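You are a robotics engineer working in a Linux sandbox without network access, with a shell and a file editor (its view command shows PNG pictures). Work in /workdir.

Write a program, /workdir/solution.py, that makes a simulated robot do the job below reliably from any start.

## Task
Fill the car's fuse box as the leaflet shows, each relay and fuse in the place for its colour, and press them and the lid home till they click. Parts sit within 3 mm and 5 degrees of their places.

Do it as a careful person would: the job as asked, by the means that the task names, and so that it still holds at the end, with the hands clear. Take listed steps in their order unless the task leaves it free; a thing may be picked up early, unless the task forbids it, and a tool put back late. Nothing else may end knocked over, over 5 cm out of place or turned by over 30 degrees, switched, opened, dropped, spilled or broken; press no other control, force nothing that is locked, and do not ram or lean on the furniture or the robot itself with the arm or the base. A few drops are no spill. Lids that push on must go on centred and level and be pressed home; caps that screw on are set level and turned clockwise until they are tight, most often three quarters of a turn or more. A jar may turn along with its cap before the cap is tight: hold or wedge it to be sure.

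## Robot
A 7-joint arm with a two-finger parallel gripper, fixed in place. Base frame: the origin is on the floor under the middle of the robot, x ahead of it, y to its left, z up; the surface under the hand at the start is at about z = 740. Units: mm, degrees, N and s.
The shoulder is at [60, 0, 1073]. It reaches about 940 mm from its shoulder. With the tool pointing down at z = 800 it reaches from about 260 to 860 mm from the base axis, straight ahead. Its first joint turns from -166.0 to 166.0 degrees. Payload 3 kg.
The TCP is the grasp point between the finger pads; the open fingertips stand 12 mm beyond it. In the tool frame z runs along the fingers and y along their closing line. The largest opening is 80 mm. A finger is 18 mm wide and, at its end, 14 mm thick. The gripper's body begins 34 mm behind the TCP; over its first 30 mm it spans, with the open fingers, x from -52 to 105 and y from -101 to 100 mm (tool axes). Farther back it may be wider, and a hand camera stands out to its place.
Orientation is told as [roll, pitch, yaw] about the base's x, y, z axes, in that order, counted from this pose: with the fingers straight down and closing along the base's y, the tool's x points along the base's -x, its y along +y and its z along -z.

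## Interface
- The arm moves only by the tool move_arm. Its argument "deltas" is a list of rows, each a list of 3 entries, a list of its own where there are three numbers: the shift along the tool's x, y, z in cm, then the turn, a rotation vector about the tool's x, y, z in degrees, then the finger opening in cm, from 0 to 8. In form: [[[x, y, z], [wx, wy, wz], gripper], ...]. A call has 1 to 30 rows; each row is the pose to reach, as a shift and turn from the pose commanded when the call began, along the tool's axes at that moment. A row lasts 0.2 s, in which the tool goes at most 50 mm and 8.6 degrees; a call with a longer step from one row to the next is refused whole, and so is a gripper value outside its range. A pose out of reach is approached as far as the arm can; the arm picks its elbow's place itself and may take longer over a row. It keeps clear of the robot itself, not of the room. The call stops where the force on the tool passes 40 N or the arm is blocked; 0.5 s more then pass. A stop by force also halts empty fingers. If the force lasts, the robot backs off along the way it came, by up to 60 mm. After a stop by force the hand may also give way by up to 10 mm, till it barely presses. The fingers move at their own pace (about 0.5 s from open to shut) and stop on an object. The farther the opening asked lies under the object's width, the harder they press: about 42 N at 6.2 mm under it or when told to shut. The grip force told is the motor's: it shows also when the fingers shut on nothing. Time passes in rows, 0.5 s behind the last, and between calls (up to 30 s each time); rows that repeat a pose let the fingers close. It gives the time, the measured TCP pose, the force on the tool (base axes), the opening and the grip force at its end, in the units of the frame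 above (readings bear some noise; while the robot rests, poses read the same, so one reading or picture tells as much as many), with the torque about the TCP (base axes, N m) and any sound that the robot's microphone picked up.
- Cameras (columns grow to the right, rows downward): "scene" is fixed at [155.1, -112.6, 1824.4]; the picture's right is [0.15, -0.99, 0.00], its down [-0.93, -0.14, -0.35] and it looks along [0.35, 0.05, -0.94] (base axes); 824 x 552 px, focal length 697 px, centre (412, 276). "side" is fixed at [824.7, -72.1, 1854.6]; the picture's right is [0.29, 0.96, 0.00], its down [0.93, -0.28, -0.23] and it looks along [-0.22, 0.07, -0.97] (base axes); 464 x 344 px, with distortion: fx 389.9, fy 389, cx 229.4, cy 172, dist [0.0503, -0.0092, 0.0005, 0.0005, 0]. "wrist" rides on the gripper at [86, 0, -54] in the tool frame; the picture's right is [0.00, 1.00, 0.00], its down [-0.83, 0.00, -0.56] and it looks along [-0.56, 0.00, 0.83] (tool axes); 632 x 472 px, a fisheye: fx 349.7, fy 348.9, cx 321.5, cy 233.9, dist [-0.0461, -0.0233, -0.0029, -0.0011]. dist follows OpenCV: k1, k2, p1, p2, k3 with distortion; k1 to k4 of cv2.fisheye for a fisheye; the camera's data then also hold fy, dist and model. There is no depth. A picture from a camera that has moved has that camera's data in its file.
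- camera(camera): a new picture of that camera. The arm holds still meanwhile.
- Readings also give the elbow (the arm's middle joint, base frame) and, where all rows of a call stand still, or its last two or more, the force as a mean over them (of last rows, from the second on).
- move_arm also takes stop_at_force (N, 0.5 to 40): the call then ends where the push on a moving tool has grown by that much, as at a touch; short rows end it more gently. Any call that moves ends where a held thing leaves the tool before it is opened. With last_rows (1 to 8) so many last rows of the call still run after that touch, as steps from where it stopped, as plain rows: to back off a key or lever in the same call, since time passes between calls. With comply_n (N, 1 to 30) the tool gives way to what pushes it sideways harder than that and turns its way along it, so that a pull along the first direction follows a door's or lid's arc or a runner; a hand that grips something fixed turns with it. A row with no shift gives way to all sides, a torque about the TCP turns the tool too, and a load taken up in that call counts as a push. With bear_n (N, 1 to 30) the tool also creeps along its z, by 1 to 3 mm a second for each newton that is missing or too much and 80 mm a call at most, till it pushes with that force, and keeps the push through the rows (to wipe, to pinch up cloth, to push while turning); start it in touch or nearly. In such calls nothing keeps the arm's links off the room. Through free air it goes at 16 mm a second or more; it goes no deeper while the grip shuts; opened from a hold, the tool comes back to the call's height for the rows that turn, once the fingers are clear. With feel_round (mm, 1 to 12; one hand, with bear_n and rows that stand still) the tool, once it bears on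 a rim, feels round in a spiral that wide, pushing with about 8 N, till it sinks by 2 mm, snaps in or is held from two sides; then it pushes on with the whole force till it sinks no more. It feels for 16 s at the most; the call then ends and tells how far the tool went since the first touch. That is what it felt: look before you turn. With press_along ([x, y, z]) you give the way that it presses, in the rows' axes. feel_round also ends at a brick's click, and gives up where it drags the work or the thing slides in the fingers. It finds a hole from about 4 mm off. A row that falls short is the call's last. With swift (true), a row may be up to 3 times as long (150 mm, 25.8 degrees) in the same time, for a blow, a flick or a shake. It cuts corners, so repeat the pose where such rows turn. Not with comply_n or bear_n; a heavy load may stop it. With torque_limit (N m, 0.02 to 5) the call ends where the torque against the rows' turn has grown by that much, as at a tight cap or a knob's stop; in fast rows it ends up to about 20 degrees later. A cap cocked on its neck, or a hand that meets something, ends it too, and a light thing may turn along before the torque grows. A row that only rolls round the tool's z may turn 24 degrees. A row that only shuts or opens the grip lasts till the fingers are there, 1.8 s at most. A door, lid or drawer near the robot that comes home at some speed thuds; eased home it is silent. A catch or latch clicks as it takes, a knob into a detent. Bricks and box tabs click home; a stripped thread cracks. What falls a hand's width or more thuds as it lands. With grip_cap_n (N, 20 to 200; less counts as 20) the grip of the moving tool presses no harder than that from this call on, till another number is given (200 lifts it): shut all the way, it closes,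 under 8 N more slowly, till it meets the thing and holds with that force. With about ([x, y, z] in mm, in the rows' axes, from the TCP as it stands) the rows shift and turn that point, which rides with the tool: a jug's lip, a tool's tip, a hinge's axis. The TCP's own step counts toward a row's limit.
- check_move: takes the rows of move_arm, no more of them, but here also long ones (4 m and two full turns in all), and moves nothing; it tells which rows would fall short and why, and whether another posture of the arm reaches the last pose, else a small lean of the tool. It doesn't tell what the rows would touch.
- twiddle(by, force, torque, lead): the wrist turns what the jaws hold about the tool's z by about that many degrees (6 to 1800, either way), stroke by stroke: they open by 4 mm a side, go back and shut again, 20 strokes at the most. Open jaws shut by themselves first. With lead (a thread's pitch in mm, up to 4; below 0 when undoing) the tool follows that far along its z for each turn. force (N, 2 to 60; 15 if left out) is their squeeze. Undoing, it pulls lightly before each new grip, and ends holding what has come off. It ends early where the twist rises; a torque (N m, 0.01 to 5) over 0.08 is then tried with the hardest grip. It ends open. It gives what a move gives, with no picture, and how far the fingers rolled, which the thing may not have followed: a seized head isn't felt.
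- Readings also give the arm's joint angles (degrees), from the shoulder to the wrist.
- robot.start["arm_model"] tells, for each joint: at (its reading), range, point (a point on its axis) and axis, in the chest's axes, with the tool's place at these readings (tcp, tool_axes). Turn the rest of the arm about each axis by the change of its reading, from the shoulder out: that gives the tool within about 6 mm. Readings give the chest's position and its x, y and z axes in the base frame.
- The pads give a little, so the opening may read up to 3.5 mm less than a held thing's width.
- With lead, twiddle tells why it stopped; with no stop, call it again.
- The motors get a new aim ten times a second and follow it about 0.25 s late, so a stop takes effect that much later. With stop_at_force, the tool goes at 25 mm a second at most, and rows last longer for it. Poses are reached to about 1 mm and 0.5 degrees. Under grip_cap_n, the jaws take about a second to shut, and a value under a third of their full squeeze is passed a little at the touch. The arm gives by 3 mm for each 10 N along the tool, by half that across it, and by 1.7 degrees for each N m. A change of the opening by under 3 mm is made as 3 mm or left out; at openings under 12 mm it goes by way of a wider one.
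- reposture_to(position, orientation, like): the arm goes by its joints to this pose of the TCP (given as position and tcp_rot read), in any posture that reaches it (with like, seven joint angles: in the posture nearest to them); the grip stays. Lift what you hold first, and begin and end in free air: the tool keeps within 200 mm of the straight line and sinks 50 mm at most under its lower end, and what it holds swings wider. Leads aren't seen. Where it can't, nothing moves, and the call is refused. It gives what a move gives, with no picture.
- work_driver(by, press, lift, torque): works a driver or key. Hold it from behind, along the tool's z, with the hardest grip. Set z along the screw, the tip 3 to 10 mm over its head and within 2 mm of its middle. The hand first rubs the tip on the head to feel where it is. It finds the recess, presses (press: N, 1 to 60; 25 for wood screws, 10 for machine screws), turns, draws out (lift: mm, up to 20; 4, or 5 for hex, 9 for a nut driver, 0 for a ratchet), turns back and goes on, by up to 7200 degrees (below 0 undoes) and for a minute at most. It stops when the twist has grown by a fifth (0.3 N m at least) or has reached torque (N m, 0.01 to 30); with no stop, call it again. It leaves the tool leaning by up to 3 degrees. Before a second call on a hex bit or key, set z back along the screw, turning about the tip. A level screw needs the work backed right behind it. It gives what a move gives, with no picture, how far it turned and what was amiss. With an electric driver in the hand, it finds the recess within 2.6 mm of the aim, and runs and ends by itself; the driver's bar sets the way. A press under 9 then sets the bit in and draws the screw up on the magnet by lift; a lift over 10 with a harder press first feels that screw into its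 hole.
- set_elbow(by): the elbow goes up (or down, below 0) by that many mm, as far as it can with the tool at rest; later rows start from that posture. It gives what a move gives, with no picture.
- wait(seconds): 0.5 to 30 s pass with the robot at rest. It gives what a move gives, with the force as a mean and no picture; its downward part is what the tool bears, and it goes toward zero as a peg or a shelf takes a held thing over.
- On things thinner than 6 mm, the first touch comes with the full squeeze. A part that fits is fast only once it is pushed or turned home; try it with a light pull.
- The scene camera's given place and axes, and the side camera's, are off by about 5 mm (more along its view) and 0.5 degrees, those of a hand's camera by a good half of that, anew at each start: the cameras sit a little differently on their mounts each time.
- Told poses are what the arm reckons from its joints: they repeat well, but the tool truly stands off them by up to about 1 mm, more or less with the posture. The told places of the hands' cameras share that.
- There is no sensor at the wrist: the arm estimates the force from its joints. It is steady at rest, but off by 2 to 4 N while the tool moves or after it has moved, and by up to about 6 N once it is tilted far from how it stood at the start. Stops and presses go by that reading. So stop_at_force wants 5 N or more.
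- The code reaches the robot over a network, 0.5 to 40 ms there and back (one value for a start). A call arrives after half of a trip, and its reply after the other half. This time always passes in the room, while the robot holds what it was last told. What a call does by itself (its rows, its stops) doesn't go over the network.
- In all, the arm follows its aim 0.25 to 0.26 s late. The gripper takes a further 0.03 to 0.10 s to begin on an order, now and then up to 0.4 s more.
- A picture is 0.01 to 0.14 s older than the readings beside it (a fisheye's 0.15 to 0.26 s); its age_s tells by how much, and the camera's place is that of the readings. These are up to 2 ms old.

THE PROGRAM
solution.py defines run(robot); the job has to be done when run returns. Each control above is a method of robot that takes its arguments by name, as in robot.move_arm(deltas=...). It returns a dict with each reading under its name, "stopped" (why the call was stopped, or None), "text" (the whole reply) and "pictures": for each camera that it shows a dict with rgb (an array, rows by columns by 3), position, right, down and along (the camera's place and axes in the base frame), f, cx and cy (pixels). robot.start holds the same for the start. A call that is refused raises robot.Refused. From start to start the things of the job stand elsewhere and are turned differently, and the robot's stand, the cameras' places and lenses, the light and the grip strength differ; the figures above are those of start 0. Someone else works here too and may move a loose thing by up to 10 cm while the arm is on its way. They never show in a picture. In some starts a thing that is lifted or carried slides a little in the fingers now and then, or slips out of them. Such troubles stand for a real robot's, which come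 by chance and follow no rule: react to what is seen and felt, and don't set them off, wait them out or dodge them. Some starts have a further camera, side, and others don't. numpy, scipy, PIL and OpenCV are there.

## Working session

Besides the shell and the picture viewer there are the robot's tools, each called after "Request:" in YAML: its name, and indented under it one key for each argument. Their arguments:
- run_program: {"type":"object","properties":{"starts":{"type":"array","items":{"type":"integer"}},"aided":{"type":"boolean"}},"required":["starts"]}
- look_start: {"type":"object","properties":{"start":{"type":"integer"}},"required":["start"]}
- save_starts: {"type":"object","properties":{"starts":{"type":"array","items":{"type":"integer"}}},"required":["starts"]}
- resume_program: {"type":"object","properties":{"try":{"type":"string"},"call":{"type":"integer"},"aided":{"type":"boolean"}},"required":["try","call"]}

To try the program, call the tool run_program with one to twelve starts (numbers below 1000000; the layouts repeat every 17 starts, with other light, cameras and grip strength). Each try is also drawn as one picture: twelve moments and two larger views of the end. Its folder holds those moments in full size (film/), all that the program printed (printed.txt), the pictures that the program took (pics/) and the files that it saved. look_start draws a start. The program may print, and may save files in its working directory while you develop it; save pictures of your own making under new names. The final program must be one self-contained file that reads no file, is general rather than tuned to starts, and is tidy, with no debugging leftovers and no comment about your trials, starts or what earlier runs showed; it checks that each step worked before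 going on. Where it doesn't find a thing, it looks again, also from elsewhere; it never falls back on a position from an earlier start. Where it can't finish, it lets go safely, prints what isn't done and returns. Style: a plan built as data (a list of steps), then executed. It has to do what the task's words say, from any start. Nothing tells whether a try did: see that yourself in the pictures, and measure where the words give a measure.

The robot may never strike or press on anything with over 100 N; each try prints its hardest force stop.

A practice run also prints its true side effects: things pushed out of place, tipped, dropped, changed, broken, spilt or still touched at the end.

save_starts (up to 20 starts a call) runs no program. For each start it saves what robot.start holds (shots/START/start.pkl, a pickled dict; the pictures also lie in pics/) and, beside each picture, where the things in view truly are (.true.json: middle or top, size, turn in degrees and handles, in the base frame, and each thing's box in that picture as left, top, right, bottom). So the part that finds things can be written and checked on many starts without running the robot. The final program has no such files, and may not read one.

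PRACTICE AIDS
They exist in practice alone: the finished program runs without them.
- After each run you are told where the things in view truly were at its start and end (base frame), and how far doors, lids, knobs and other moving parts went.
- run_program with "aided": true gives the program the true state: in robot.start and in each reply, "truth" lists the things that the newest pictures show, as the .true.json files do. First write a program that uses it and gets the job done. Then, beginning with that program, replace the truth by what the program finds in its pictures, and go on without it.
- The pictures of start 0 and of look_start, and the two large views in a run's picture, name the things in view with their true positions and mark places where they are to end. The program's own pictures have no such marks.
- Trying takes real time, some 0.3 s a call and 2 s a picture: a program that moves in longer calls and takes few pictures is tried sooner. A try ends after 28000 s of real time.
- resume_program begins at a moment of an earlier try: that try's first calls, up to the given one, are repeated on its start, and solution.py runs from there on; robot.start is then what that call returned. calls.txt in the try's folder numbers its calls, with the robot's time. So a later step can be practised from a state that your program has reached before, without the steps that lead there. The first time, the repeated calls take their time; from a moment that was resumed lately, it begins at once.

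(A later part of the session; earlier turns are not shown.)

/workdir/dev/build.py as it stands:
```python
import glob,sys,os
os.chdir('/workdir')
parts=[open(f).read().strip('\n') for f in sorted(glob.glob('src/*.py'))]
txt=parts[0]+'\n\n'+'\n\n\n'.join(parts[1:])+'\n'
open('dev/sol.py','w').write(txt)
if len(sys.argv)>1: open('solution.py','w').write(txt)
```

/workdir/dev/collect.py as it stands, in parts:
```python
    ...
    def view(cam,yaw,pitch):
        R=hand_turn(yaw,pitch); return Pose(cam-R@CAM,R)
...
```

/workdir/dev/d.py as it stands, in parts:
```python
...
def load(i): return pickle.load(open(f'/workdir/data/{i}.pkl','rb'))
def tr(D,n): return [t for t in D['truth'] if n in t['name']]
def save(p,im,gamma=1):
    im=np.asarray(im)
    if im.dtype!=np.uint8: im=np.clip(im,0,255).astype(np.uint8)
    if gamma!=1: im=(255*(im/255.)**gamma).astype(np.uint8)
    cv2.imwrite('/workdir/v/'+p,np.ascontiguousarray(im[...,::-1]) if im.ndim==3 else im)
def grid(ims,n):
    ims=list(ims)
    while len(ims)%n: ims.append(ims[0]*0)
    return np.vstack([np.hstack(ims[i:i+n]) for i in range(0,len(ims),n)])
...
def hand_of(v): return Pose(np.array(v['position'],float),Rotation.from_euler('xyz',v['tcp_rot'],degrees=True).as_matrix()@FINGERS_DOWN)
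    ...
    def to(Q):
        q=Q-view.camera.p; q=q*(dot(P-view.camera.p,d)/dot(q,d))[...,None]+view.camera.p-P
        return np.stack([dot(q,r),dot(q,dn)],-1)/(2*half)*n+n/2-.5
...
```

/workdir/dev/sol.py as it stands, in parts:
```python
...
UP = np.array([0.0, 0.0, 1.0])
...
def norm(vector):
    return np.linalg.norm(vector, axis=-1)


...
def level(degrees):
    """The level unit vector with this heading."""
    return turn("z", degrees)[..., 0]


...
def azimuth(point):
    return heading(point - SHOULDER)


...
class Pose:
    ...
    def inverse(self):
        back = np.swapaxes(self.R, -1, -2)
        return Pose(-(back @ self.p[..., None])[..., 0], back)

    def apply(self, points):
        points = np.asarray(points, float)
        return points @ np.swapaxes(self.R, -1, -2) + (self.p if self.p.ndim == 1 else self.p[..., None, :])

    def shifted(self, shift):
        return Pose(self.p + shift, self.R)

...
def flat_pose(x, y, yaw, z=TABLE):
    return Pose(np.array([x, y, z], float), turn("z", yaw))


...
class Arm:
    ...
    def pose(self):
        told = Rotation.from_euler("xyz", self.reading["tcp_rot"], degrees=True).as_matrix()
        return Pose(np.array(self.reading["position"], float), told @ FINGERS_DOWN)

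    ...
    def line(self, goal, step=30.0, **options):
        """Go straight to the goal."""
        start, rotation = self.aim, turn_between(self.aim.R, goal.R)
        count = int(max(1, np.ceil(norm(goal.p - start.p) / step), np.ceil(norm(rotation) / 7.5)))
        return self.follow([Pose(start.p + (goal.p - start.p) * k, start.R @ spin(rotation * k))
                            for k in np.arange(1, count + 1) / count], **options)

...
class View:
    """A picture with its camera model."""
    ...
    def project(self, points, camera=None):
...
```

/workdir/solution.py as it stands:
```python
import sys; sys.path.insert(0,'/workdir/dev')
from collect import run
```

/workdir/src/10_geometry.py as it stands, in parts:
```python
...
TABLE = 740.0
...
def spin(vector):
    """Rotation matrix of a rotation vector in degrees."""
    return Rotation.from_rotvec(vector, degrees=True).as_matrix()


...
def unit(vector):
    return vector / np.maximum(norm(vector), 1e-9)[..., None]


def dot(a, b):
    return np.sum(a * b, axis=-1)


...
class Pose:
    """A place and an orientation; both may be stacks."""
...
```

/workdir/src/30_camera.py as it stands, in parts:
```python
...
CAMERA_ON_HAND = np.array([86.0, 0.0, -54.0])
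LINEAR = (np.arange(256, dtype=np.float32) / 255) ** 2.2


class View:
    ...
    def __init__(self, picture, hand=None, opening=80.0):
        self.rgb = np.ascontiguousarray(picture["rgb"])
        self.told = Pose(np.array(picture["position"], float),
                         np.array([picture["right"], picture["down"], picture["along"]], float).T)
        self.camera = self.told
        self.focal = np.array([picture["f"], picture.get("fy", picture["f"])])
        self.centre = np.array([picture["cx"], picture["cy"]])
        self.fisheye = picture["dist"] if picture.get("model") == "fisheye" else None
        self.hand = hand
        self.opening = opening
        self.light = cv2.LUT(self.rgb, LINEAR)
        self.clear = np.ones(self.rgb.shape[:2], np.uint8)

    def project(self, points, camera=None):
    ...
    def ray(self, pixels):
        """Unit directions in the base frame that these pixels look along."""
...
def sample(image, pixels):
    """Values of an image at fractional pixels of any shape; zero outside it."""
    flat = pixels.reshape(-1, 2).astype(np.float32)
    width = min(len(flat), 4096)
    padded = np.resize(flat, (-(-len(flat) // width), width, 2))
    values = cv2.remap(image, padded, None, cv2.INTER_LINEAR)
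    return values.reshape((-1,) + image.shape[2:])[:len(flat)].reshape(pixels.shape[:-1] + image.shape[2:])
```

View /workdir/v/a.png

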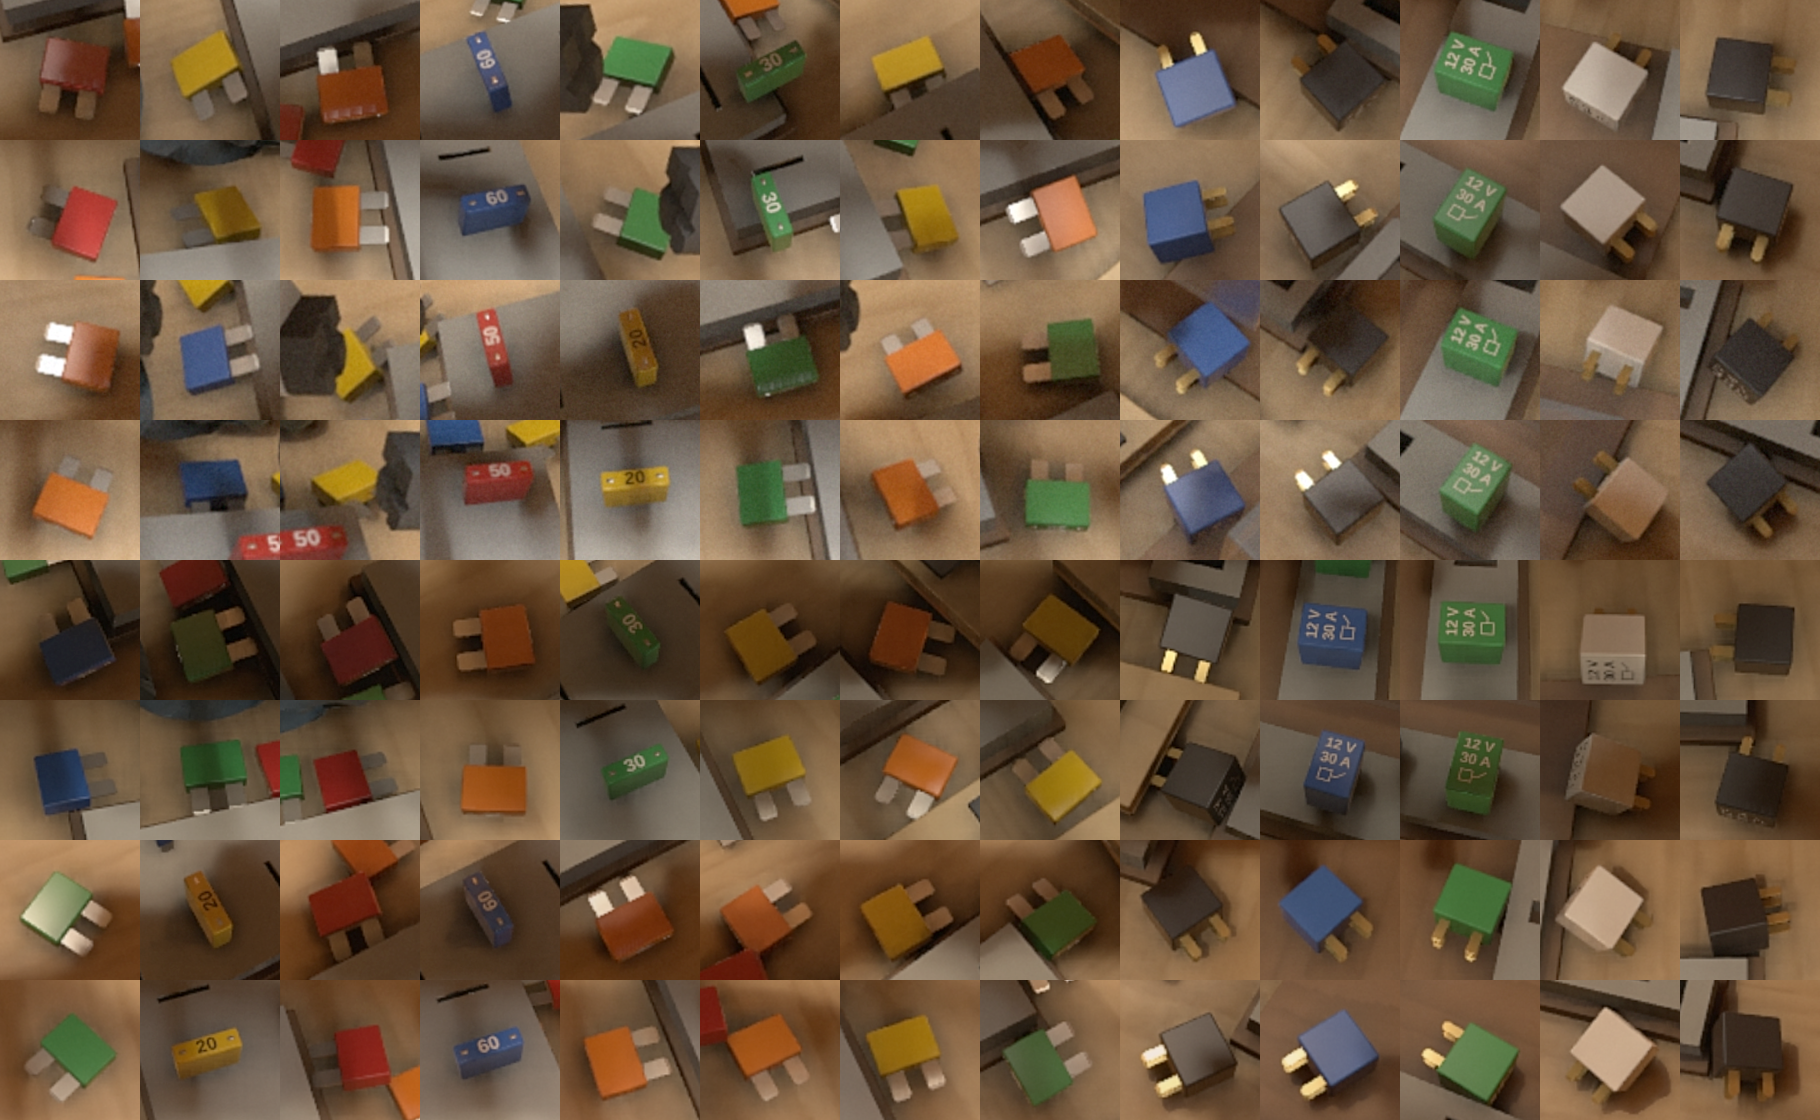

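```bash
cd /workdir && cat >> dev/d.py <<'E'
def orth(view,pose,z,w,h,res):
    a=(np.arange(int(w/res))+.5)*res-w/2; b=-((np.arange(int(h/res))+.5)*res-h/2)
    P=np.stack(np.broadcast_arrays(a[None,:],b[:,None],z),-1).astype(float)
    return cv2.remap(view.rgb,view.project(pose.apply(P)).astype(np.float32),None,cv2.INTER_CUBIC)
def tpose(t): return flat_pose(t['centre'][0],t['centre'][1],t['yaw'])
E
python3 - <<'E'
import sys; sys.path.insert(0,'/workdir/dev')
from d import *
D=load(3); V=[View(v['pic']) for v in D['views'] if v['tag']=='survey']
ims=[]
for n,z in (('fuse box',50),('fuse stand',23),('relay stand',21),('lid',56)):
    t=tr(D,n)[0]; P=tpose(t); v=min(V,key=lambda v:norm((v.camera.p-P.p)[:2]+20*level(azimuth(P.p))[:2]))
    print(n,P.inverse().apply(v.camera.p))
    im=orth(v,P,z,280,220,1/3)
    for x in range(-120,121,20): cv2.line(im,(int((x+140)*3),0),(int((x+140)*3),8 if x%100 else 20),(255,0,0))
    for y in range(-100,101,20): cv2.line(im,(0,int((110-y)*3)),(8 if y%100 else 20,int((110-y)*3)),(255,0,0))
    ims.append(im)
save('a.png',grid(ims,2),.7)
E
```

```text
fuse box [ 15.2   9.8 300.8]
fuse stand [-79.   -0.8 300.4]
relay stand [-102.3  -32.7  300.1]
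lid [  36.13 -182.37  300.3 ]
```

View /workdir/v/a.png

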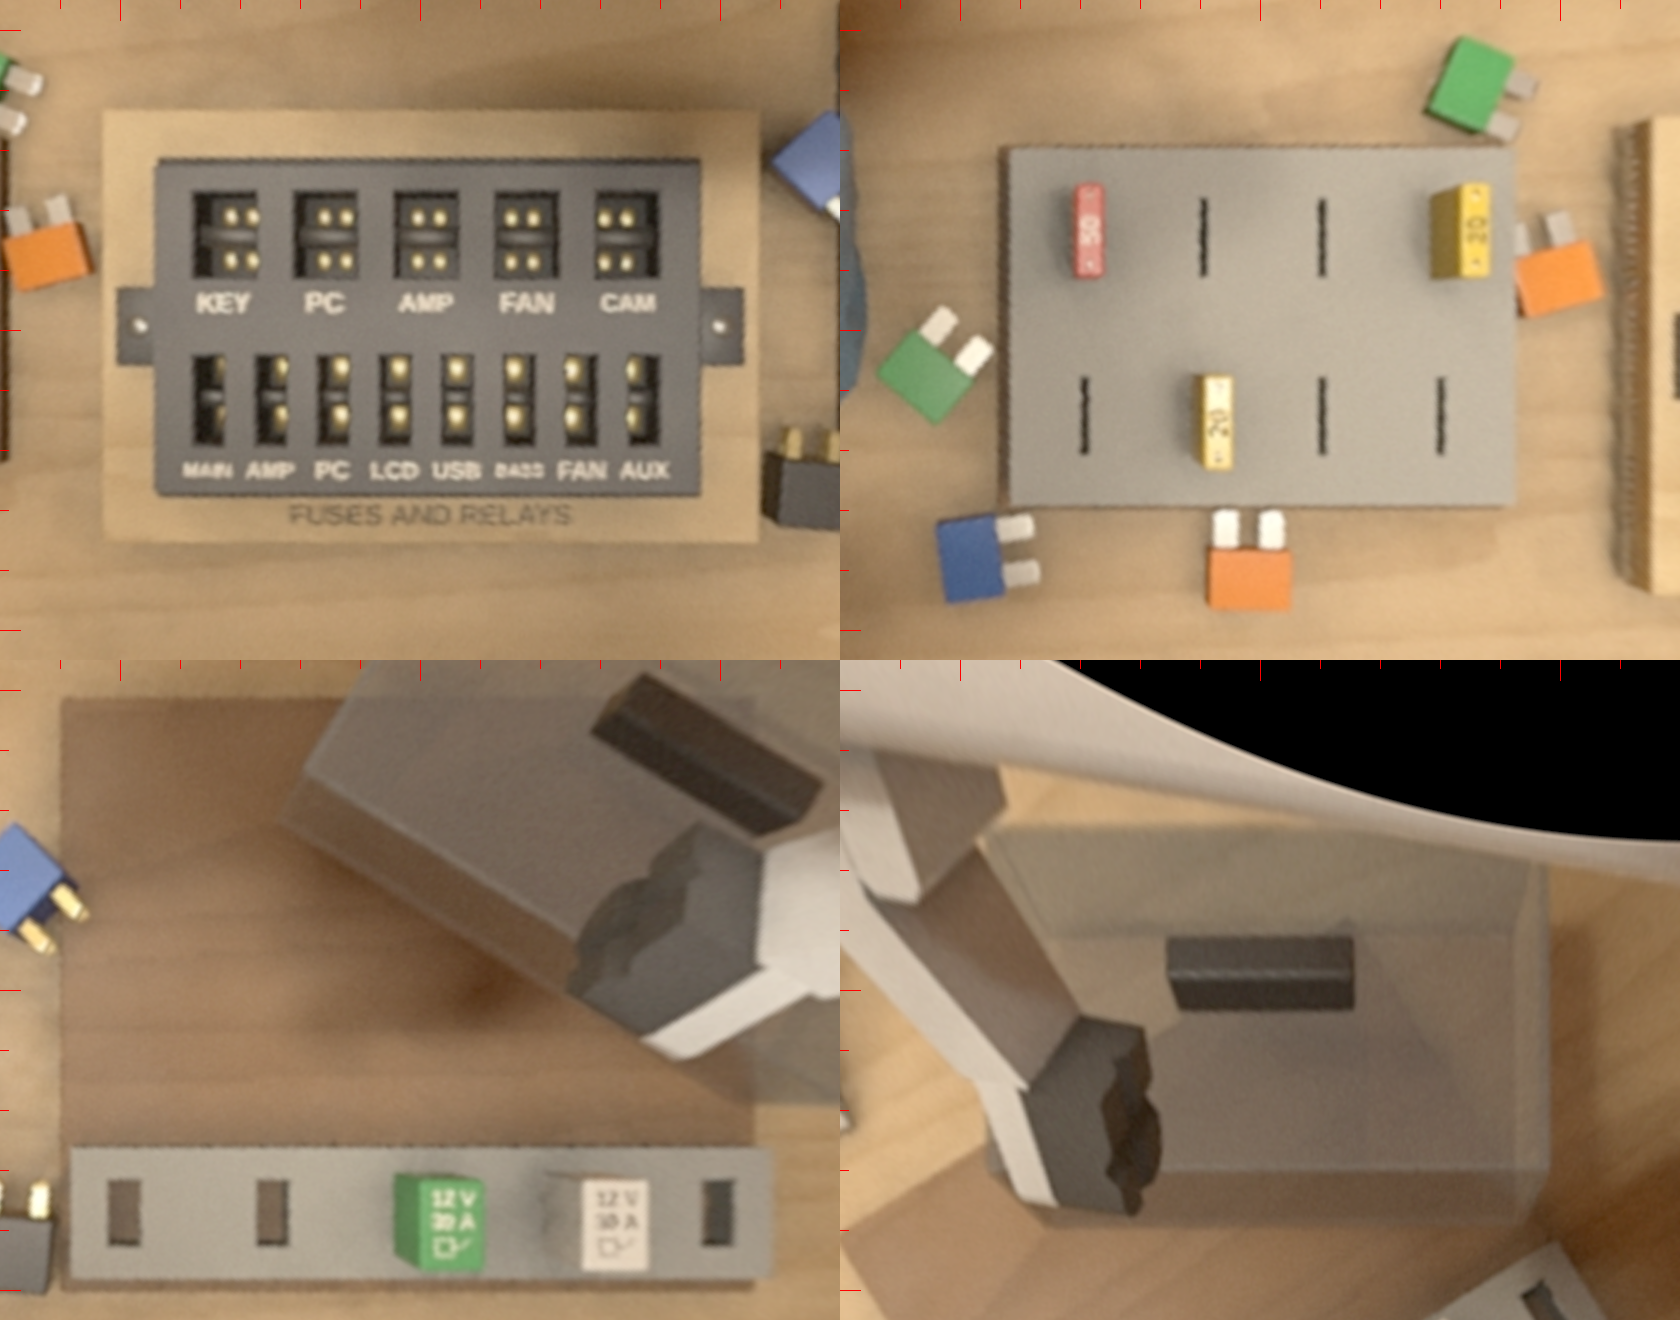

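```bash
cd /workdir && python3 - <<'E'
s=open('src/10_geometry.py').read()
s+='''

def entry(origins, rays, low, high):
    """How far along each ray it enters an upright block; infinite where it misses."""
    inverse = 1 / np.where(np.abs(rays) < 1e-9, 1e-9, rays)
    first, second = (low - origins) * inverse, (high - origins) * inverse
    near, far = np.minimum(first, second).max(axis=-1), np.maximum(first, second).min(axis=-1)
    return np.where((near < far) & (far > 0), near, np.inf)


def block(size, x=0.0, y=0.0, z=0.0):
    """Low and high corner of a block whose underside has its middle at x, y, z."""
    half = np.array([size[0] / 2, size[1] / 2, 0.0])
    return np.array([x, y, z]) - half, np.array([x, y, z + size[2]]) + half
'''
open('src/10_geometry.py','w').write(s)
s=open('src/30_camera.py').read()
s=s.replace('''LINEAR = (np.arange(256, dtype=np.float32) / 255) ** 2.2
''','''

def hand_blocks(opening):
    """The fingers and the gripper's body as blocks in the tool frame."""
    fingers = [block((width, thickness, length), y=side * (opening / 2 + inset + thickness / 2), z=z)
               for side in (-1, 1)
               for width, thickness, length, inset, z in ((18, 14, 17, 0, -5), (20, 20, 13, 0, -18),
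                                                          (21, 25, 16, 1.5, -34))]
    return fingers + [block((64, 202, 70), z=-104)]
''')
s=s.replace('''        self.light = cv2.LUT(self.rgb, LINEAR)
        self.clear = np.ones(self.rgb.shape[:2], np.uint8)
''','''        self.smooth = cv2.GaussianBlur(self.rgb.astype(np.float32), (0, 0), 0.7)
        self.clear = self._clear_pixels()

    def _clear_pixels(self):
        """Pixels that show the room rather than the hand or the rim of the lens."""
        height, width = self.rgb.shape[:2]
        clear = np.ones((height // 4, width // 4), np.uint8)
        if self.hand is not None:
            rays = self.ray(np.dstack(np.meshgrid(np.arange(width // 4), np.arange(height // 4))) * 4 + 1.5)
            clear[rays @ self.camera.R[:, 2] < 0.56] = 0
            eye = self.hand.inverse().apply(self.camera.p)
            for low, high in hand_blocks(self.opening):
                clear[np.isfinite(entry(eye, rays @ self.hand.R, low - 3, high + 3))] = 0
        clear[[0, -1]] = clear[:, [0, -1]] = 0
        return cv2.resize(clear, (width, height), interpolation=cv2.INTER_NEAREST)
''')
s=s.replace("        self.opening = opening\n","        self.opening = opening\n")
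open('src/30_camera.py','w').write(s)
E
cat > src/40_fit.py <<'E'
# ---------------------------------------------------------------- fitting shapes to edges

class Shape:
    """A rigid thing as blocks and flat markings, with points along its edges."""

    def __init__(self, blocks, marks=(), step=4.0, opaque=None):
        self.blocks = blocks
        self.opaque = blocks if opaque is None else opaque
        edges = []
        for owner, (low, high) in enumerate(list(blocks) + list(marks)):
            flat = high[2] == low[2]
            for axis in range(2 if flat else 3):
                a, b = [k for k in range(3) if k != axis]
                for side_a, side_b in product((-1, 1), (1,) if flat else (-1, 1)):
                    length = high[axis] - low[axis]
                    count = int(round((length - 2) / step)) if length > 3.5 else 0
                    for along in (np.arange(count) + 0.5) / max(count, 1) * (length - 2) + 1:
                        point = np.empty(3)
                        point[axis] = low[axis] + along
                        point[a], point[b] = (high if side_a > 0 else low)[a], (high if side_b > 0 else low)[b]
                        faces = np.eye(3)[[a, b]] * [[side_a], [side_b]]
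                        edges.append((point, np.eye(3)[axis], faces[[1, 1]] if flat else faces, owner))
        self.points, self.tangents, self.faces, self.owner = (np.array(column) for column in zip(*edges))

    def visible(self, eye):
        """Which edge points an eye at this place in the shape's own frame sees."""
        rays = eye - self.points
        facing = np.einsum("nfk,nk->nf", self.faces, unit(rays))
        seen = facing.max(axis=1) > 0.05
        for low, high in self.opaque:
            seen &= ~np.isfinite(entry(self.points, rays, low + 0.2, high - 0.2))
        return seen


def find_edges(view, pixels, normals, span):
    """Offset along each normal to the best edge within span pixels, and how clear that edge is."""
    offsets = np.arange(-span - 1, span + 1.01, 0.5)
    sideways = normals[:, ::-1] * [1, -1]
    spots = (pixels[:, None, None] + offsets[:, None, None] * normals[:, None, None]
             + np.array([-1.5, 0, 1.5])[:, None] * sideways[:, None, None])
    profile = sample(view.smooth, spots).mean(axis=2)
    slope = norm(profile[:, 2:] - profile[:, :-2])
    contrast = slope / (norm(profile[:, 1:-1]) + 60)
    before, middle, after, offsets = slope[:, :-2], slope[:, 1:-1], slope[:, 2:], offsets[2:-2]
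    clarity = (1 - np.exp(-contrast[:, 1:-1] / 0.04)) * ((middle >= before) & (middle > after))
    best = np.argmax(clarity * np.exp(-0.5 * (offsets / (0.7 * span)) ** 2), axis=1)
    pick = np.arange(len(pixels)), best
    shift = (after - before)[pick] / (4 * np.maximum((2 * middle - before - after)[pick], 1e-3))
    return offsets[best] + np.clip(shift, -0.25, 0.25), clarity[pick]


@dataclass
class Match:
    """Edge points of a shape paired with the edges found for them in one picture."""
    view: View
    index: np.ndarray
    points: np.ndarray
    targets: np.ndarray
    normals: np.ndarray
    clarity: np.ndarray
    scale: np.ndarray

    def misses(self, pose, camera=None):
        return dot(self.view.project(pose.apply(self.points), camera) - self.targets, self.normals)


def match_edges(shape, pose, view, span, obstacles=()):
    """Pair the visible edge points with edges of the picture up to span millimetres away."""
    index = np.flatnonzero(shape.visible(pose.inverse().apply(view.camera.p)))
    points = pose.apply(shape.points[index])
    pixels = view.project(points)
    along = view.project(points + shape.tangents[index] @ pose.R.T) - pixels
    scale = view.focal[0] / norm(points - view.camera.p)
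    keep = (sample(view.clear, pixels) > 0) & (norm(along) > 0.35 * scale) if len(index) else index
    for thing in obstacles:
        keep &= ~thing.hides(points, view.camera.p)
    if np.sum(keep) < 4:
        return None
    index, pixels, scale, normals = index[keep], pixels[keep], scale[keep], unit(along[keep][:, ::-1] * [1, -1])
    offsets, clarity = find_edges(view, pixels, normals, np.ceil(max(2.0, span * np.median(scale))))
    return Match(view, index, shape.points[index], pixels + offsets[:, None] * normals, normals, clarity, scale)


def nudged(pose, change):
    return Pose(pose.p + change[:3], spin(change[3:6]) @ pose.R)


def solve(misses, weights, freedom, softness, rounds=4):
    """Robust least squares for a change whose entries are expected to be of the size of freedom."""
    free = np.flatnonzero(freedom)
    change, base = np.zeros(len(freedom)), misses(np.zeros(len(freedom)))
    jacobian = np.stack([(misses(0.05 * np.eye(len(freedom))[k]) - base) / 0.05 for k in free], axis=1)
    for _ in range(rounds):
        rest = base + jacobian @ change[free]
        weighted = jacobian.T * (weights / (1 + (rest / softness) ** 2) ** 2)
        change[free] = -np.linalg.solve(weighted @ jacobian + np.diag(freedom[free] ** -2.0), weighted @ base)
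    return change


ON_TABLE = np.array([3.0, 3.0, 0, 0, 0, 2.0])
ANYHOW = np.array([2.0, 2.0, 2.0, 5.0, 5.0, 5.0])


def fit_shape(shape, pose, views, freedom, spans=(5, 3, 2, 1.2), obstacles=()):
    """Refine a pose on the edges in some views; also gives the share of edges that were found."""
    quality = 0.0
    for span in spans:
        matches = [m for m in (match_edges(shape, pose, view, span, obstacles) for view in views) if m]
        if not matches:
            return pose, 0.0
        clarity = np.concatenate([m.clarity for m in matches])
        softness = np.concatenate([np.maximum(0.9, 0.7 * span * m.scale) for m in matches])
        pose = nudged(pose, solve(lambda c: np.concatenate([m.misses(nudged(pose, c)) for m in matches]),
                                  clarity, freedom, softness))
        rest = np.concatenate([m.misses(pose) / np.maximum(0.7, 0.5 * m.scale) for m in matches])
        quality = np.sum(clarity * np.exp(-0.5 * rest ** 2)) / (len(rest) + 10)
    return pose, quality


def fit_mount(things, views, mount, spans=(7, 5, 3.5, 2.5, 1.8, 1.2)):
    """How the hand camera sits off its told place, from things that stand on the table."""
    freedom = np.concatenate([[1, 1, 1, 0.2, 0.2, 0.2]] + [ON_TABLE] * len(things))
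    for span in spans:
        matches = [(k, m) for k, thing in enumerate(things) for view in views
                   if (m := match_edges(thing.shape, thing.pose, view, span))]

        def misses(change):
            trial = nudged(mount, change)
            poses = [nudged(thing.pose, change[6 * k + 6:]) for k, thing in enumerate(things)]
            return np.concatenate([m.misses(poses[k], m.view.told @ trial) for k, m in matches])

        best = solve(misses, np.concatenate([m.clarity for _, m in matches]), freedom,
                     np.concatenate([np.maximum(0.9, 0.7 * span * m.scale) for _, m in matches]))
        mount = nudged(mount, best)
        for k, thing in enumerate(things):
            thing.pose = nudged(thing.pose, best[6 * k + 6:])
        for view in views:
            view.camera = view.told @ mount
    return mount
E
cat > src/45_things.py <<'E'
# ---------------------------------------------------------------- the things of the job

BOX_TOP = TABLE + 50
RELAY_POCKETS = [(34.0 * k, 32.0) for k in np.arange(5) - 2]
FUSE_POCKETS = [(21.0 * k, -24.0) for k in np.arange(8) - 3.5]

BOX = Shape([block((185, 110, 19), z=31), block((195, 120, 17), z=14), block((250, 165, 14))],
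            [block((21.5, 29.5, 0), x, y, 50) for x, y in RELAY_POCKETS]
            + [block((10.5, 30, 0), x, y, 50) for x, y in FUSE_POCKETS], step=5)
FUSE_STAND = Shape([block((170, 120, 15), z=8), block((180, 130, 8))], step=5)
RELAY_STAND = Shape([block((236, 44, 13), y=-75, z=8), block((245, 210, 8))],
                    [block((10, 22, 0), 50 * k, -75, 21) for k in range(-2, 3)], step=5)
LID = Shape([block((60, 14, 17), z=48), block((191, 117, 48))], step=4, opaque=[block((60, 14, 17), z=48)])


@dataclass(eq=False)
class Thing:
    name: str
    shape: Shape
    pose: Pose

    def hides(self, points, eye):
        back = self.pose.inverse()
        points, hidden = back.apply(points), False
        for low, high in self.shape.opaque:
            hidden |= entry(points, back.apply(eye) - points, low + 0.7, high - 0.7) < 1
        return hidden
E
python3 dev/build.py; cat >> dev/d.py <<'E'
def wviews(D,tags=('survey','close','away','start')):
    out=[]
    for v in D['views']:
        t=v['tag'] if isinstance(v['tag'],str) else v['tag'][0]
        if v['name']=='wrist' and t in tags:
            w=View(v['pic'],hand_of(v),v['opening']); w.tag=v['tag']; w.kind=t; out.append(w)
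    return out
NO=Pose(np.zeros(3),np.eye(3))
def draw(im,view,shape,pose,col=(255,0,255),k=1,to=None):
    vis=shape.visible(pose.inverse().apply(view.camera.p)); P=pose.apply(shape.points[vis])
    for u in (to(P) if to else (view.project(P)+.5)*k-.5): cv2.circle(im,(int(u[0]*16),int(u[1]*16)),12,col,-1,cv2.LINE_AA,4)
E
cat > dev/t1.py <<'E'
from d import *
for i in (3,4):
    D=load(i); V=wviews(D); t0=time.time()
    th=[Thing(n,s,tpose(tr(D,n)[0])) for n,s in (('fuse box',BOX),('fuse stand',FUSE_STAND),('relay stand',RELAY_STAND))]
    p0=[t.pose for t in th]
    m=fit_mount(th,V,NO); print(m.p,Rotation.from_matrix(m.R).as_rotvec(degrees=True),[ (t.pose.p-p.p)[:2] for t,p in zip(th,p0)],time.time()-t0)
ims=[]
for v in [V[5],V[7],V[10],V[16]]:
    im=cv2.resize(v.rgb,None,fx=1.5,fy=1.5,interpolation=cv2.INTER_CUBIC); im=(255*(im/255.)**.7).astype(np.uint8)
    c,_=cv2.findContours(cv2.resize(v.clear,None,fx=1.5,fy=1.5),1,1); cv2.drawContours(im,c,-1,(0,255,255))
    for t in th: draw(im,v,t.shape,t.pose,k=1.5)
    ims.append(im)
save('a.png',grid(ims,2))
E
cd dev; python3 t1.py
```

```text
[ 1.19 -0.34 -2.75] [0.02 0.08 0.  ] [array([-0.01, -0.57]), array([-0.11, -0.6 ]), array([ 0.1 , -0.51])] 1.5804171562194824
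[-0.28  3.69  1.31] [-0.08  0.25 -0.38] [array([-0.34, -0.3 ]), array([-0.66, -0.91]), array([-0.74, -0.84])] 1.5360078811645508
```

View /workdir/v/a.png

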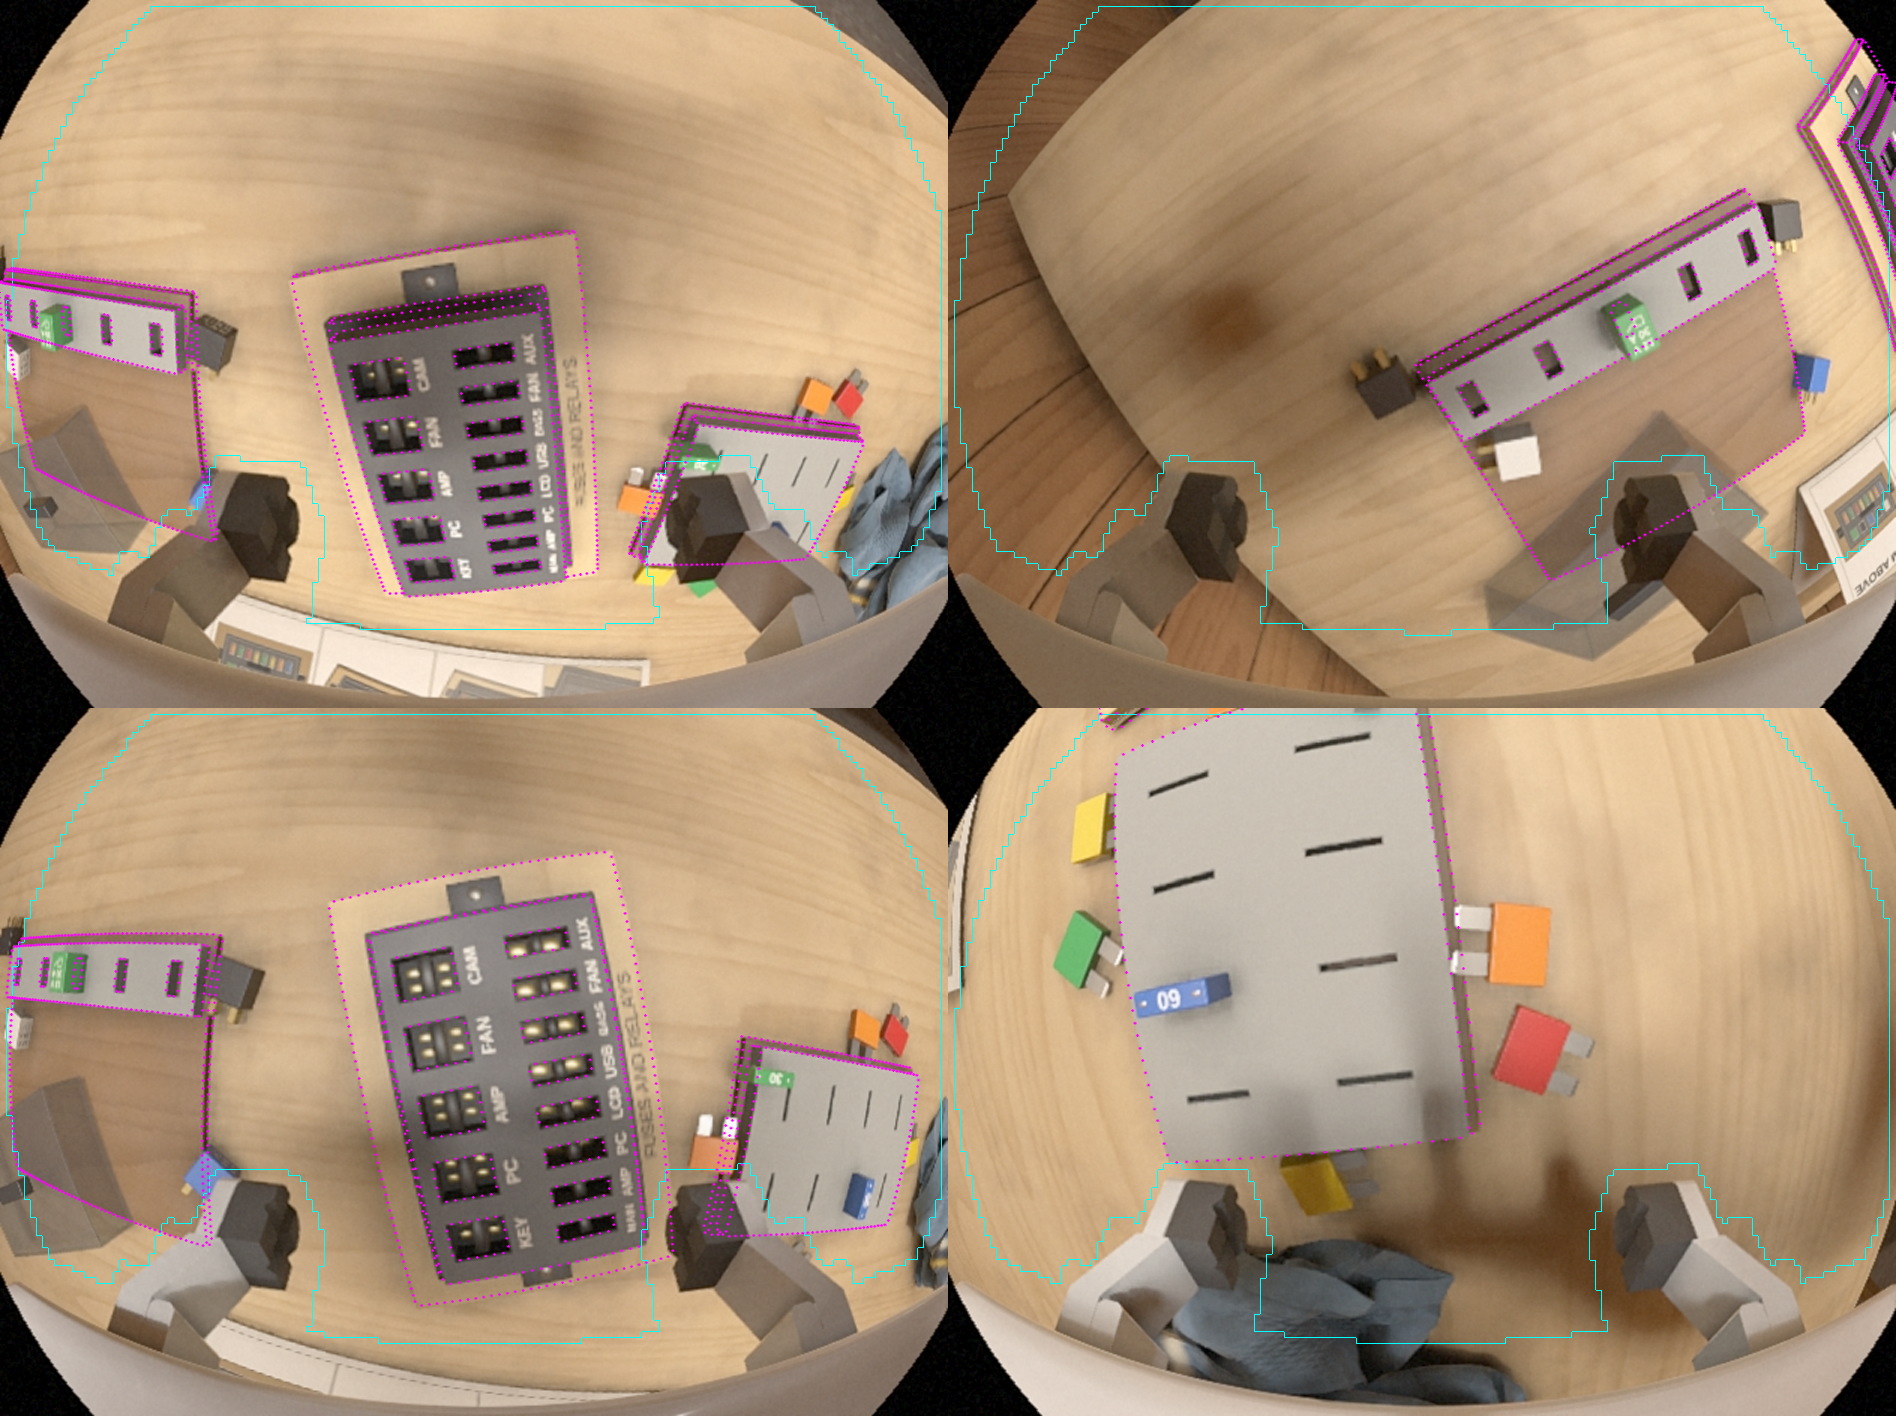

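```bash
cd /workdir/dev && cat >> d.py <<'E'
def face_fit(shape,blocks,items,span=1.5):
    "items: (pose,view). per-face offsets"
    rows=[];rhs=[];W=[]; n=len(blocks)*6
    for pose,view in items:
        m=match_edges(shape,pose,view,span)
        if not m: continue
        base=m.misses(pose); J=np.zeros((len(base),n))
        for f in range(2):
            nrm=shape.faces[m.index,f].copy(); own=shape.owner[m.index]
            flat=np.array([blocks[o][0][2]==blocks[o][1][2] for o in own])
            if f==0:
                t=shape.tangents[m.index]; side=np.cross(t,UP); c=np.array([(blocks[o][0]+blocks[o][1])/2 for o in own])
                side*=np.sign(dot(side,m.points-c))[:,None]; nrm[flat]=side[flat]
            ax=np.abs(nrm).argmax(1); sg=nrm[np.arange(len(ax)),ax]>0
            d=dot(view.project(pose.apply(m.points+.1*np.abs(nrm)))-m.targets,m.normals)-base
            J[np.arange(len(ax)),own*6+sg*3+ax]+=d/.1
        rows.append(J); rhs.append(base); W.append(m.clarity**2)
    J=np.vstack(rows); b=np.concatenate(rhs); w0=np.concatenate(W); x=np.zeros(n)
    for it in range(6):
        w=w0/(1+((b+J@x)/1.2)**2)**2; H=(J.T*w)@J; x=-np.linalg.solve(H+np.eye(n)*3,(J.T*w)@b)
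    for k,(lo,hi) in enumerate(blocks):
        l,h=lo+x[6*k:6*k+3],hi+x[6*k+3:6*k+6]; print(k,'size',h-l,'mid',((l+h)/2)[:2],'z',round(l[2],2),round(h[2],2),'n',np.diag(H)[6*k:6*k+6].astype(int))
E
cat > t2.py <<'E'
from d import *
import sol
items={k:[] for k in ('fuse box','fuse stand','relay stand','lid')}
mounts={}
for i in range(17):
    D=load(i); V=wviews(D)
    th=[Thing(n,s,tpose(tr(D,n)[0])) for n,s in (('fuse box',BOX),('fuse stand',FUSE_STAND),('relay stand',RELAY_STAND)) if tr(D,n)]
    p0=[t.pose for t in th]
    m=fit_mount(th,V,NO); print(i,m.p,Rotation.from_matrix(m.R).as_rotvec(degrees=True),np.ravel([(t.pose.p-p.p)[:2] for t,p in zip(th,p0)]))
    mounts[i]=(m.p,m.R)
    for v in V: v.rgb=None
    if i%2==0 or i in(1,3):
      for t in th: items[t.name]+=[(t.pose,v) for v in V if norm(v.camera.p-t.pose.p)<330][:6]
      t=tr(D,'lid')[0]
      if t['tilt']==0:
        p,q=fit_shape(LID,tpose(t).shifted(8*UP),V,ON_TABLE); items['lid']+=[(p,v) for v in V if norm(v.camera.p-p.p)<400][:6]
pickle.dump(mounts,open('../data/mounts.pkl','wb'))
face_fit(BOX,BOX.blocks+[block((21.5, 29.5, 0), x, y, 50) for x, y in RELAY_POCKETS]+[block((10.5, 30, 0), x, y, 50) for x, y in FUSE_POCKETS],items['fuse box'])
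face_fit(FUSE_STAND,FUSE_STAND.blocks,items['fuse stand'])
face_fit(RELAY_STAND,RELAY_STAND.blocks+[block((10, 22, 0), 50 * k, -75, 21) for k in range(-2, 3)],items['relay stand'])
face_fit(LID,LID.blocks,items['lid'],2.5)
E
python3 t2.py
```

```text
0 [-0.51 -1.41  1.97] [-0.27  0.17 -0.14] [-0.   -0.05  0.02  0.13  0.38 -0.1 ]
1 [ 0.07 -1.15  3.39] [ 0.19 -0.24 -0.26] [ 0.99 -0.42  0.47 -0.5   0.51  0.3 ]
2 [ 2.22 -0.04  0.43] [-0.01  0.18 -0.27] [-1.01  0.55 -0.21  0.33 -0.24  0.35]
3 [ 1.19 -0.34 -2.75] [0.02 0.08 0.  ] [-0.01 -0.57 -0.11 -0.6   0.1  -0.51]
4 [-0.28  3.69  1.31] [-0.08  0.25 -0.38] [-0.34 -0.3  -0.66 -0.91 -0.74 -0.84]
5 [ 2.48 -0.19 -4.  ] [-0.24  0.3  -0.05] [-0.98 -0.8  -0.75 -0.56 -0.78 -0.53]
6 [2.68 2.64 0.73] [-0.1   0.36  0.26] [-0.57  1.05 -1.06  1.39 -0.58  1.49]
7 [1.35 0.56 0.81] [-0.34  0.01  0.24] [-0.86  1.27 -0.94  1.52 -0.16  1.08]
8 [ 2.57  3.66 -4.77] [-0.14 -0.14  0.46] [ 0.36  0.21  0.25  0.55  0.56 -0.05]
9 [-1.9  -2.4  -1.98] [-0.05  0.3  -0.17] [ 0.58 -0.76 -0.23 -0.55 -0.86 -0.16]
10 [ 0.23  3.11 -1.48] [ 0.27  0.34 -0.04] [ 0.19 -0.35  0.03 -0.19  0.69 -0.29]
11 [ 1.55 -2.34  1.43] [-0.52  0.35  0.13] [-0.    0.68 -0.09  0.61 -0.38  0.7 ]
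12 [-0.81  1.76 -2.  ] [-0.49 -0.15 -0.08] [-0.28 -1.25 -0.85 -0.96 -1.27 -1.07]
13 [0.28 4.62 3.2 ] [ 0.   -0.29  0.03] [-0.38 -0.21 -1.14 -0.25 -0.68  0.43]
14 [-0.47  3.03  2.77] [-0.11  0.16 -0.01] [ 0.29 -0.02  0.61 -0.33 -0.02 -0.62]
15 [-1.53  3.49 -1.78] [-0.05 -0.06 -0.22] [ 0.2  -1.33  1.02 -0.93  0.26 -1.41]
16 [0.89 1.64 1.41] [-0.33  0.24 -0.18] [ 0.63 -0.03  0.66  0.02  0.52 -0.15]
0 size [184.57 109.87  18.67] mid [0.13 0.04] z 31.35 50.02 n [1280 1029  204  276  737  434]
1 size [197.16 122.23  12.49] mid [0.09 0.38] z 16.9 29.39 n [872 529 156 122 408 143]
2 size [249.31 164.26  18.53] mid [-0.16  0.02] z -1.53 17.0 n [1863  994  127  247  622  386]
3 size [21.38 29.32 -0.43] mid [-68.17  31.82] z 50.0 49.57 n [163 111   0 137 106 105]
4 size [21.62 29.6  -0.23] mid [-34.19  31.79] z 50.0 49.77 n [139  76   0 106  79  57]
5 size [21.95 29.68  0.07] mid [-0.23 31.66] z 50.0 50.07 n [121  62   0  97  71  32]
6 size [21.88 29.79  0.07] mid [33.57 31.66] z 50.0 50.07 n [99 59  0 98 59 20]
7 size [21.67 29.84  0.32] mid [67.44 31.72] z 50.0 50.32 n [65 51  0 84 51 12]
8 size [10.41 30.58 -0.37] mid [-73.69 -24.08] z 50.0 49.63 n [203  64   0 130  57  93]
9 size [10.2  30.29 -0.46] mid [-52.76 -24.1 ] z 50.0 49.54 n [155  52   0 142  53  79]
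10 size [10.5  30.5  -0.39] mid [-31.78 -24.12] z 50.0 49.61 n [137  44   0  94  41  52]
11 size [10.72 30.47 -0.6 ] mid [-10.68 -24.02] z 50.0 49.4 n [127  39   0 116  40  43]
12 size [10.99 30.76 -0.35] mid [ 10.26 -24.01] z 50.0 49.65 n [107  33   0 102  24  26]
13 size [10.58 30.47 -0.57] mid [ 31.34 -23.93] z 50.0 49.43 n [ 60  25   0 113  21  23]
14 size [10.3  30.58 -0.56] mid [ 52.35 -23.97] z 50.0 49.44 n [ 74  22   0 104  25  19]
15 size [10.49 30.41 -0.6 ] mid [ 73.23 -23.9 ] z 50.0 49.4 n [73 24  0 98 25 18]
0 size [170.22 120.14  14.79] mid [-0.01 -0.04] z 8.17 22.96 n [2436 4292  106  512 1407  797]
1 size [179.96 130.06   6.96] mid [-0.04 -0.01] z 0.75 7.71 n [1564 3340  117  240  495  190]
0 size [235.73  44.21  12.61] mid [ -0.23 -75.03] z 8.31 20.92 n [ 805 4976  186   69 3700  703]
1 size [244.56 209.8    7.04] mid [-0.21 -0.09] z 0.83 7.87 n [2829 4250  190  197  540  687]
2 size [10.94 22.4  -0.23] mid [-100.07  -74.99] z 21.0 20.77 n [335 192   0 327 170 103]
3 size [10.88 22.34 -0.09] mid [-50.21 -75.04] z 21.0 20.91 n [197 110   0 202 112  88]
4 size [10.29 22.06 -0.87] mid [  0.05 -75.19] z 21.0 20.13 n [37 23  0 82 43 32]
5 size [10.82 22.46 -0.27] mid [ 49.85 -75.1 ] z 21.0 20.73 n [155 125   0 129 109 130]
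6 size [10.62 22.43 -0.45] mid [ 99.81 -75.09] z 21.0 20.55 n [ 87  89   0  75  84 104]
0 size [59.16 13.36 14.96] mid [ 0.26 -0.04] z 49.24 64.2 n [ 84 281 100  64  98 155]
1 size [191.32 117.3   46.76] mid [0.04 0.1 ] z 0.51 47.27 n [434 919 143 190 173 288]
```

```bash
cd /workdir && python3 - <<'E'
s=open('src/45_things.py').read()
a=s.index('BOX = Shape'); b=s.index('@dataclass')
s=s[:a]+'''BOX = Shape([block((185, 110, 20), z=30), block((197, 122, 13), z=17), block((250, 165, 17))],
            [block((21.6, 29.6, 0), x, y, 50) for x, y in RELAY_POCKETS]
            + [block((10.5, 30.5, 0), x, y, 50) for x, y in FUSE_POCKETS], step=5)
FUSE_STAND = Shape([block((170, 120, 15), z=8), block((180, 130, 8))], step=5)
RELAY_STAND = Shape([block((236, 44, 13), y=-75, z=8), block((245, 210, 8))],
                    [block((10.8, 22.4, 0), 50 * k, -75, 21) for k in range(-2, 3)], step=5)
LID_HEIGHT = 47.5
HANDLE = block((59.5, 13.7, 17), z=LID_HEIGHT)
LID = Shape([HANDLE, block((191, 117, LID_HEIGHT))], opaque=[HANDLE])


'''+s[b:]
open('src/45_things.py','w').write(s)
E
python3 dev/build.py; cd dev; cat >> d.py <<'E'
def calibrated(i,tags=('survey','close','away','start')):
    D=load(i); V=wviews(D,tags); m=Pose(*pickle.load(open('/workdir/data/mounts.pkl','rb'))[i])
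    for v in V: v.camera=v.told@m
    th=[Thing(n,s,tpose(tr(D,n)[0])) for n,s in (('fuse box',BOX),('fuse stand',FUSE_STAND),('relay stand',RELAY_STAND)) if tr(D,n)]
    return D,V,th
def tparts(D):
    out=[]
    for t in D['truth']:
        if t['name'].endswith(('fuse','relay')) and not any(o['name']==t['name'] and norm(np.array(o['centre'])-t['centre'])<12 for o in out): out.append(t)
    return out
E
cat > t3.py <<'E'
from d import *
rows=[]
for i in range(17):
    D,V,th=calibrated(i,('survey','close'))
    box=th[0].pose.p
    rng=np.random.default_rng(0); G=np.c_[box[:2]+rng.uniform(-300,300,(600,2)),np.full(600,740)]
    cols=[]
    for v in V:
        if v.kind=='survey':
            u=v.project(G); ok=sample(v.clear,u)>0; cols.append(sample(v.smooth,u)[ok])
    tab=np.median(np.vstack(cols),0); print(i,tab,len(tparts(D)))
    def add(name,P,v):
        u=v.project(P[None])
        if sample(v.clear,u)[0] and norm(v.camera.p-P)<450 and not any(t.hides(P[None],v.camera.p)[0] for t in th): rows.append((name,i,v.kind,sample(v.smooth,u)[0]/tab,sample(v.smooth,u)[0]))
    for v in V:
        for t in tparts(D):
            P=np.array(t['centre'])+(UP*9 if t['tilt']==0 else 0); add(t['name'].split()[0],P,v)
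        for t in th:
            if t.name=='fuse stand': add('grey',t.pose.apply([0,0,23.]),v)
            if t.name=='relay stand': add('plate',t.pose.apply([-60,-40,8.]),v)
            if t.name=='fuse box': add('box',t.pose.apply([0,-4,50.]),v)
        add('table',box-200*level(azimuth(box)),v)
pickle.dump(rows,open('../data/cols.pkl','wb'))
E
python3 t3.py; cat > t4.py <<'E'
from d import *
rows=pickle.load(open('../data/cols.pkl','rb'))
C=dict(red=(220,0,0),orange=(255,130,0),yellow=(220,220,0),green=(0,170,0),blue=(0,0,255),white=(255,0,255),black=(0,0,0),grey=(150,150,150),plate=(120,60,20),box=(0,200,200),table=(255,200,170))
ims=[]
for kind in ('survey','close'):
  im=np.full((560,1400,3),255,np.uint8)
  for n,i,k,c,raw in rows:
    if k!=kind: continue
    l=np.log(c+.03); a=l[0]-l[1]; b=l[2]-l[1]
    cv2.circle(im,(int(330+a*220),int(260-b*190)),2,C[n],-1); cv2.circle(im,(int(1100+l.mean()*190),int(260-(l[2]-l[0])*150)),2,C[n],-1)
  cv2.line(im,(330,0),(330,560),(0,0,0)); cv2.line(im,(0,260),(1400,260),(0,0,0)); cv2.line(im,(1100,0),(1100,560),(0,0,0))
  ims.append(im)
save('a.png',np.vstack(ims))
E
python3 t4.py
```

```text
0 [142.67 116.64  87.89] 13
1 [146.06 117.15  82.6 ] 13
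2 [142.87 115.06  83.95] 13
3 [165.64 129.25  88.18] 13
4 [177.67 146.18 106.41] 13
5 [164.39 138.55 106.76] 13
6 [148.76 119.03  83.37] 13
7 [126.26 102.09  72.07] 13
8 [145.36 114.09  77.87] 13
9 [141.15 116.81  84.2 ] 13
10 [132.08 103.79  72.06] 13
11 [158.86 131.53  92.67] 13
12 [160.98 136.69 105.9 ] 13
13 [138.72 114.57  85.38] 13
14 [152.53 121.54  85.63] 13
15 [151.08 115.06  80.06] 13
16 [125.17 100.94  73.03] 13
```

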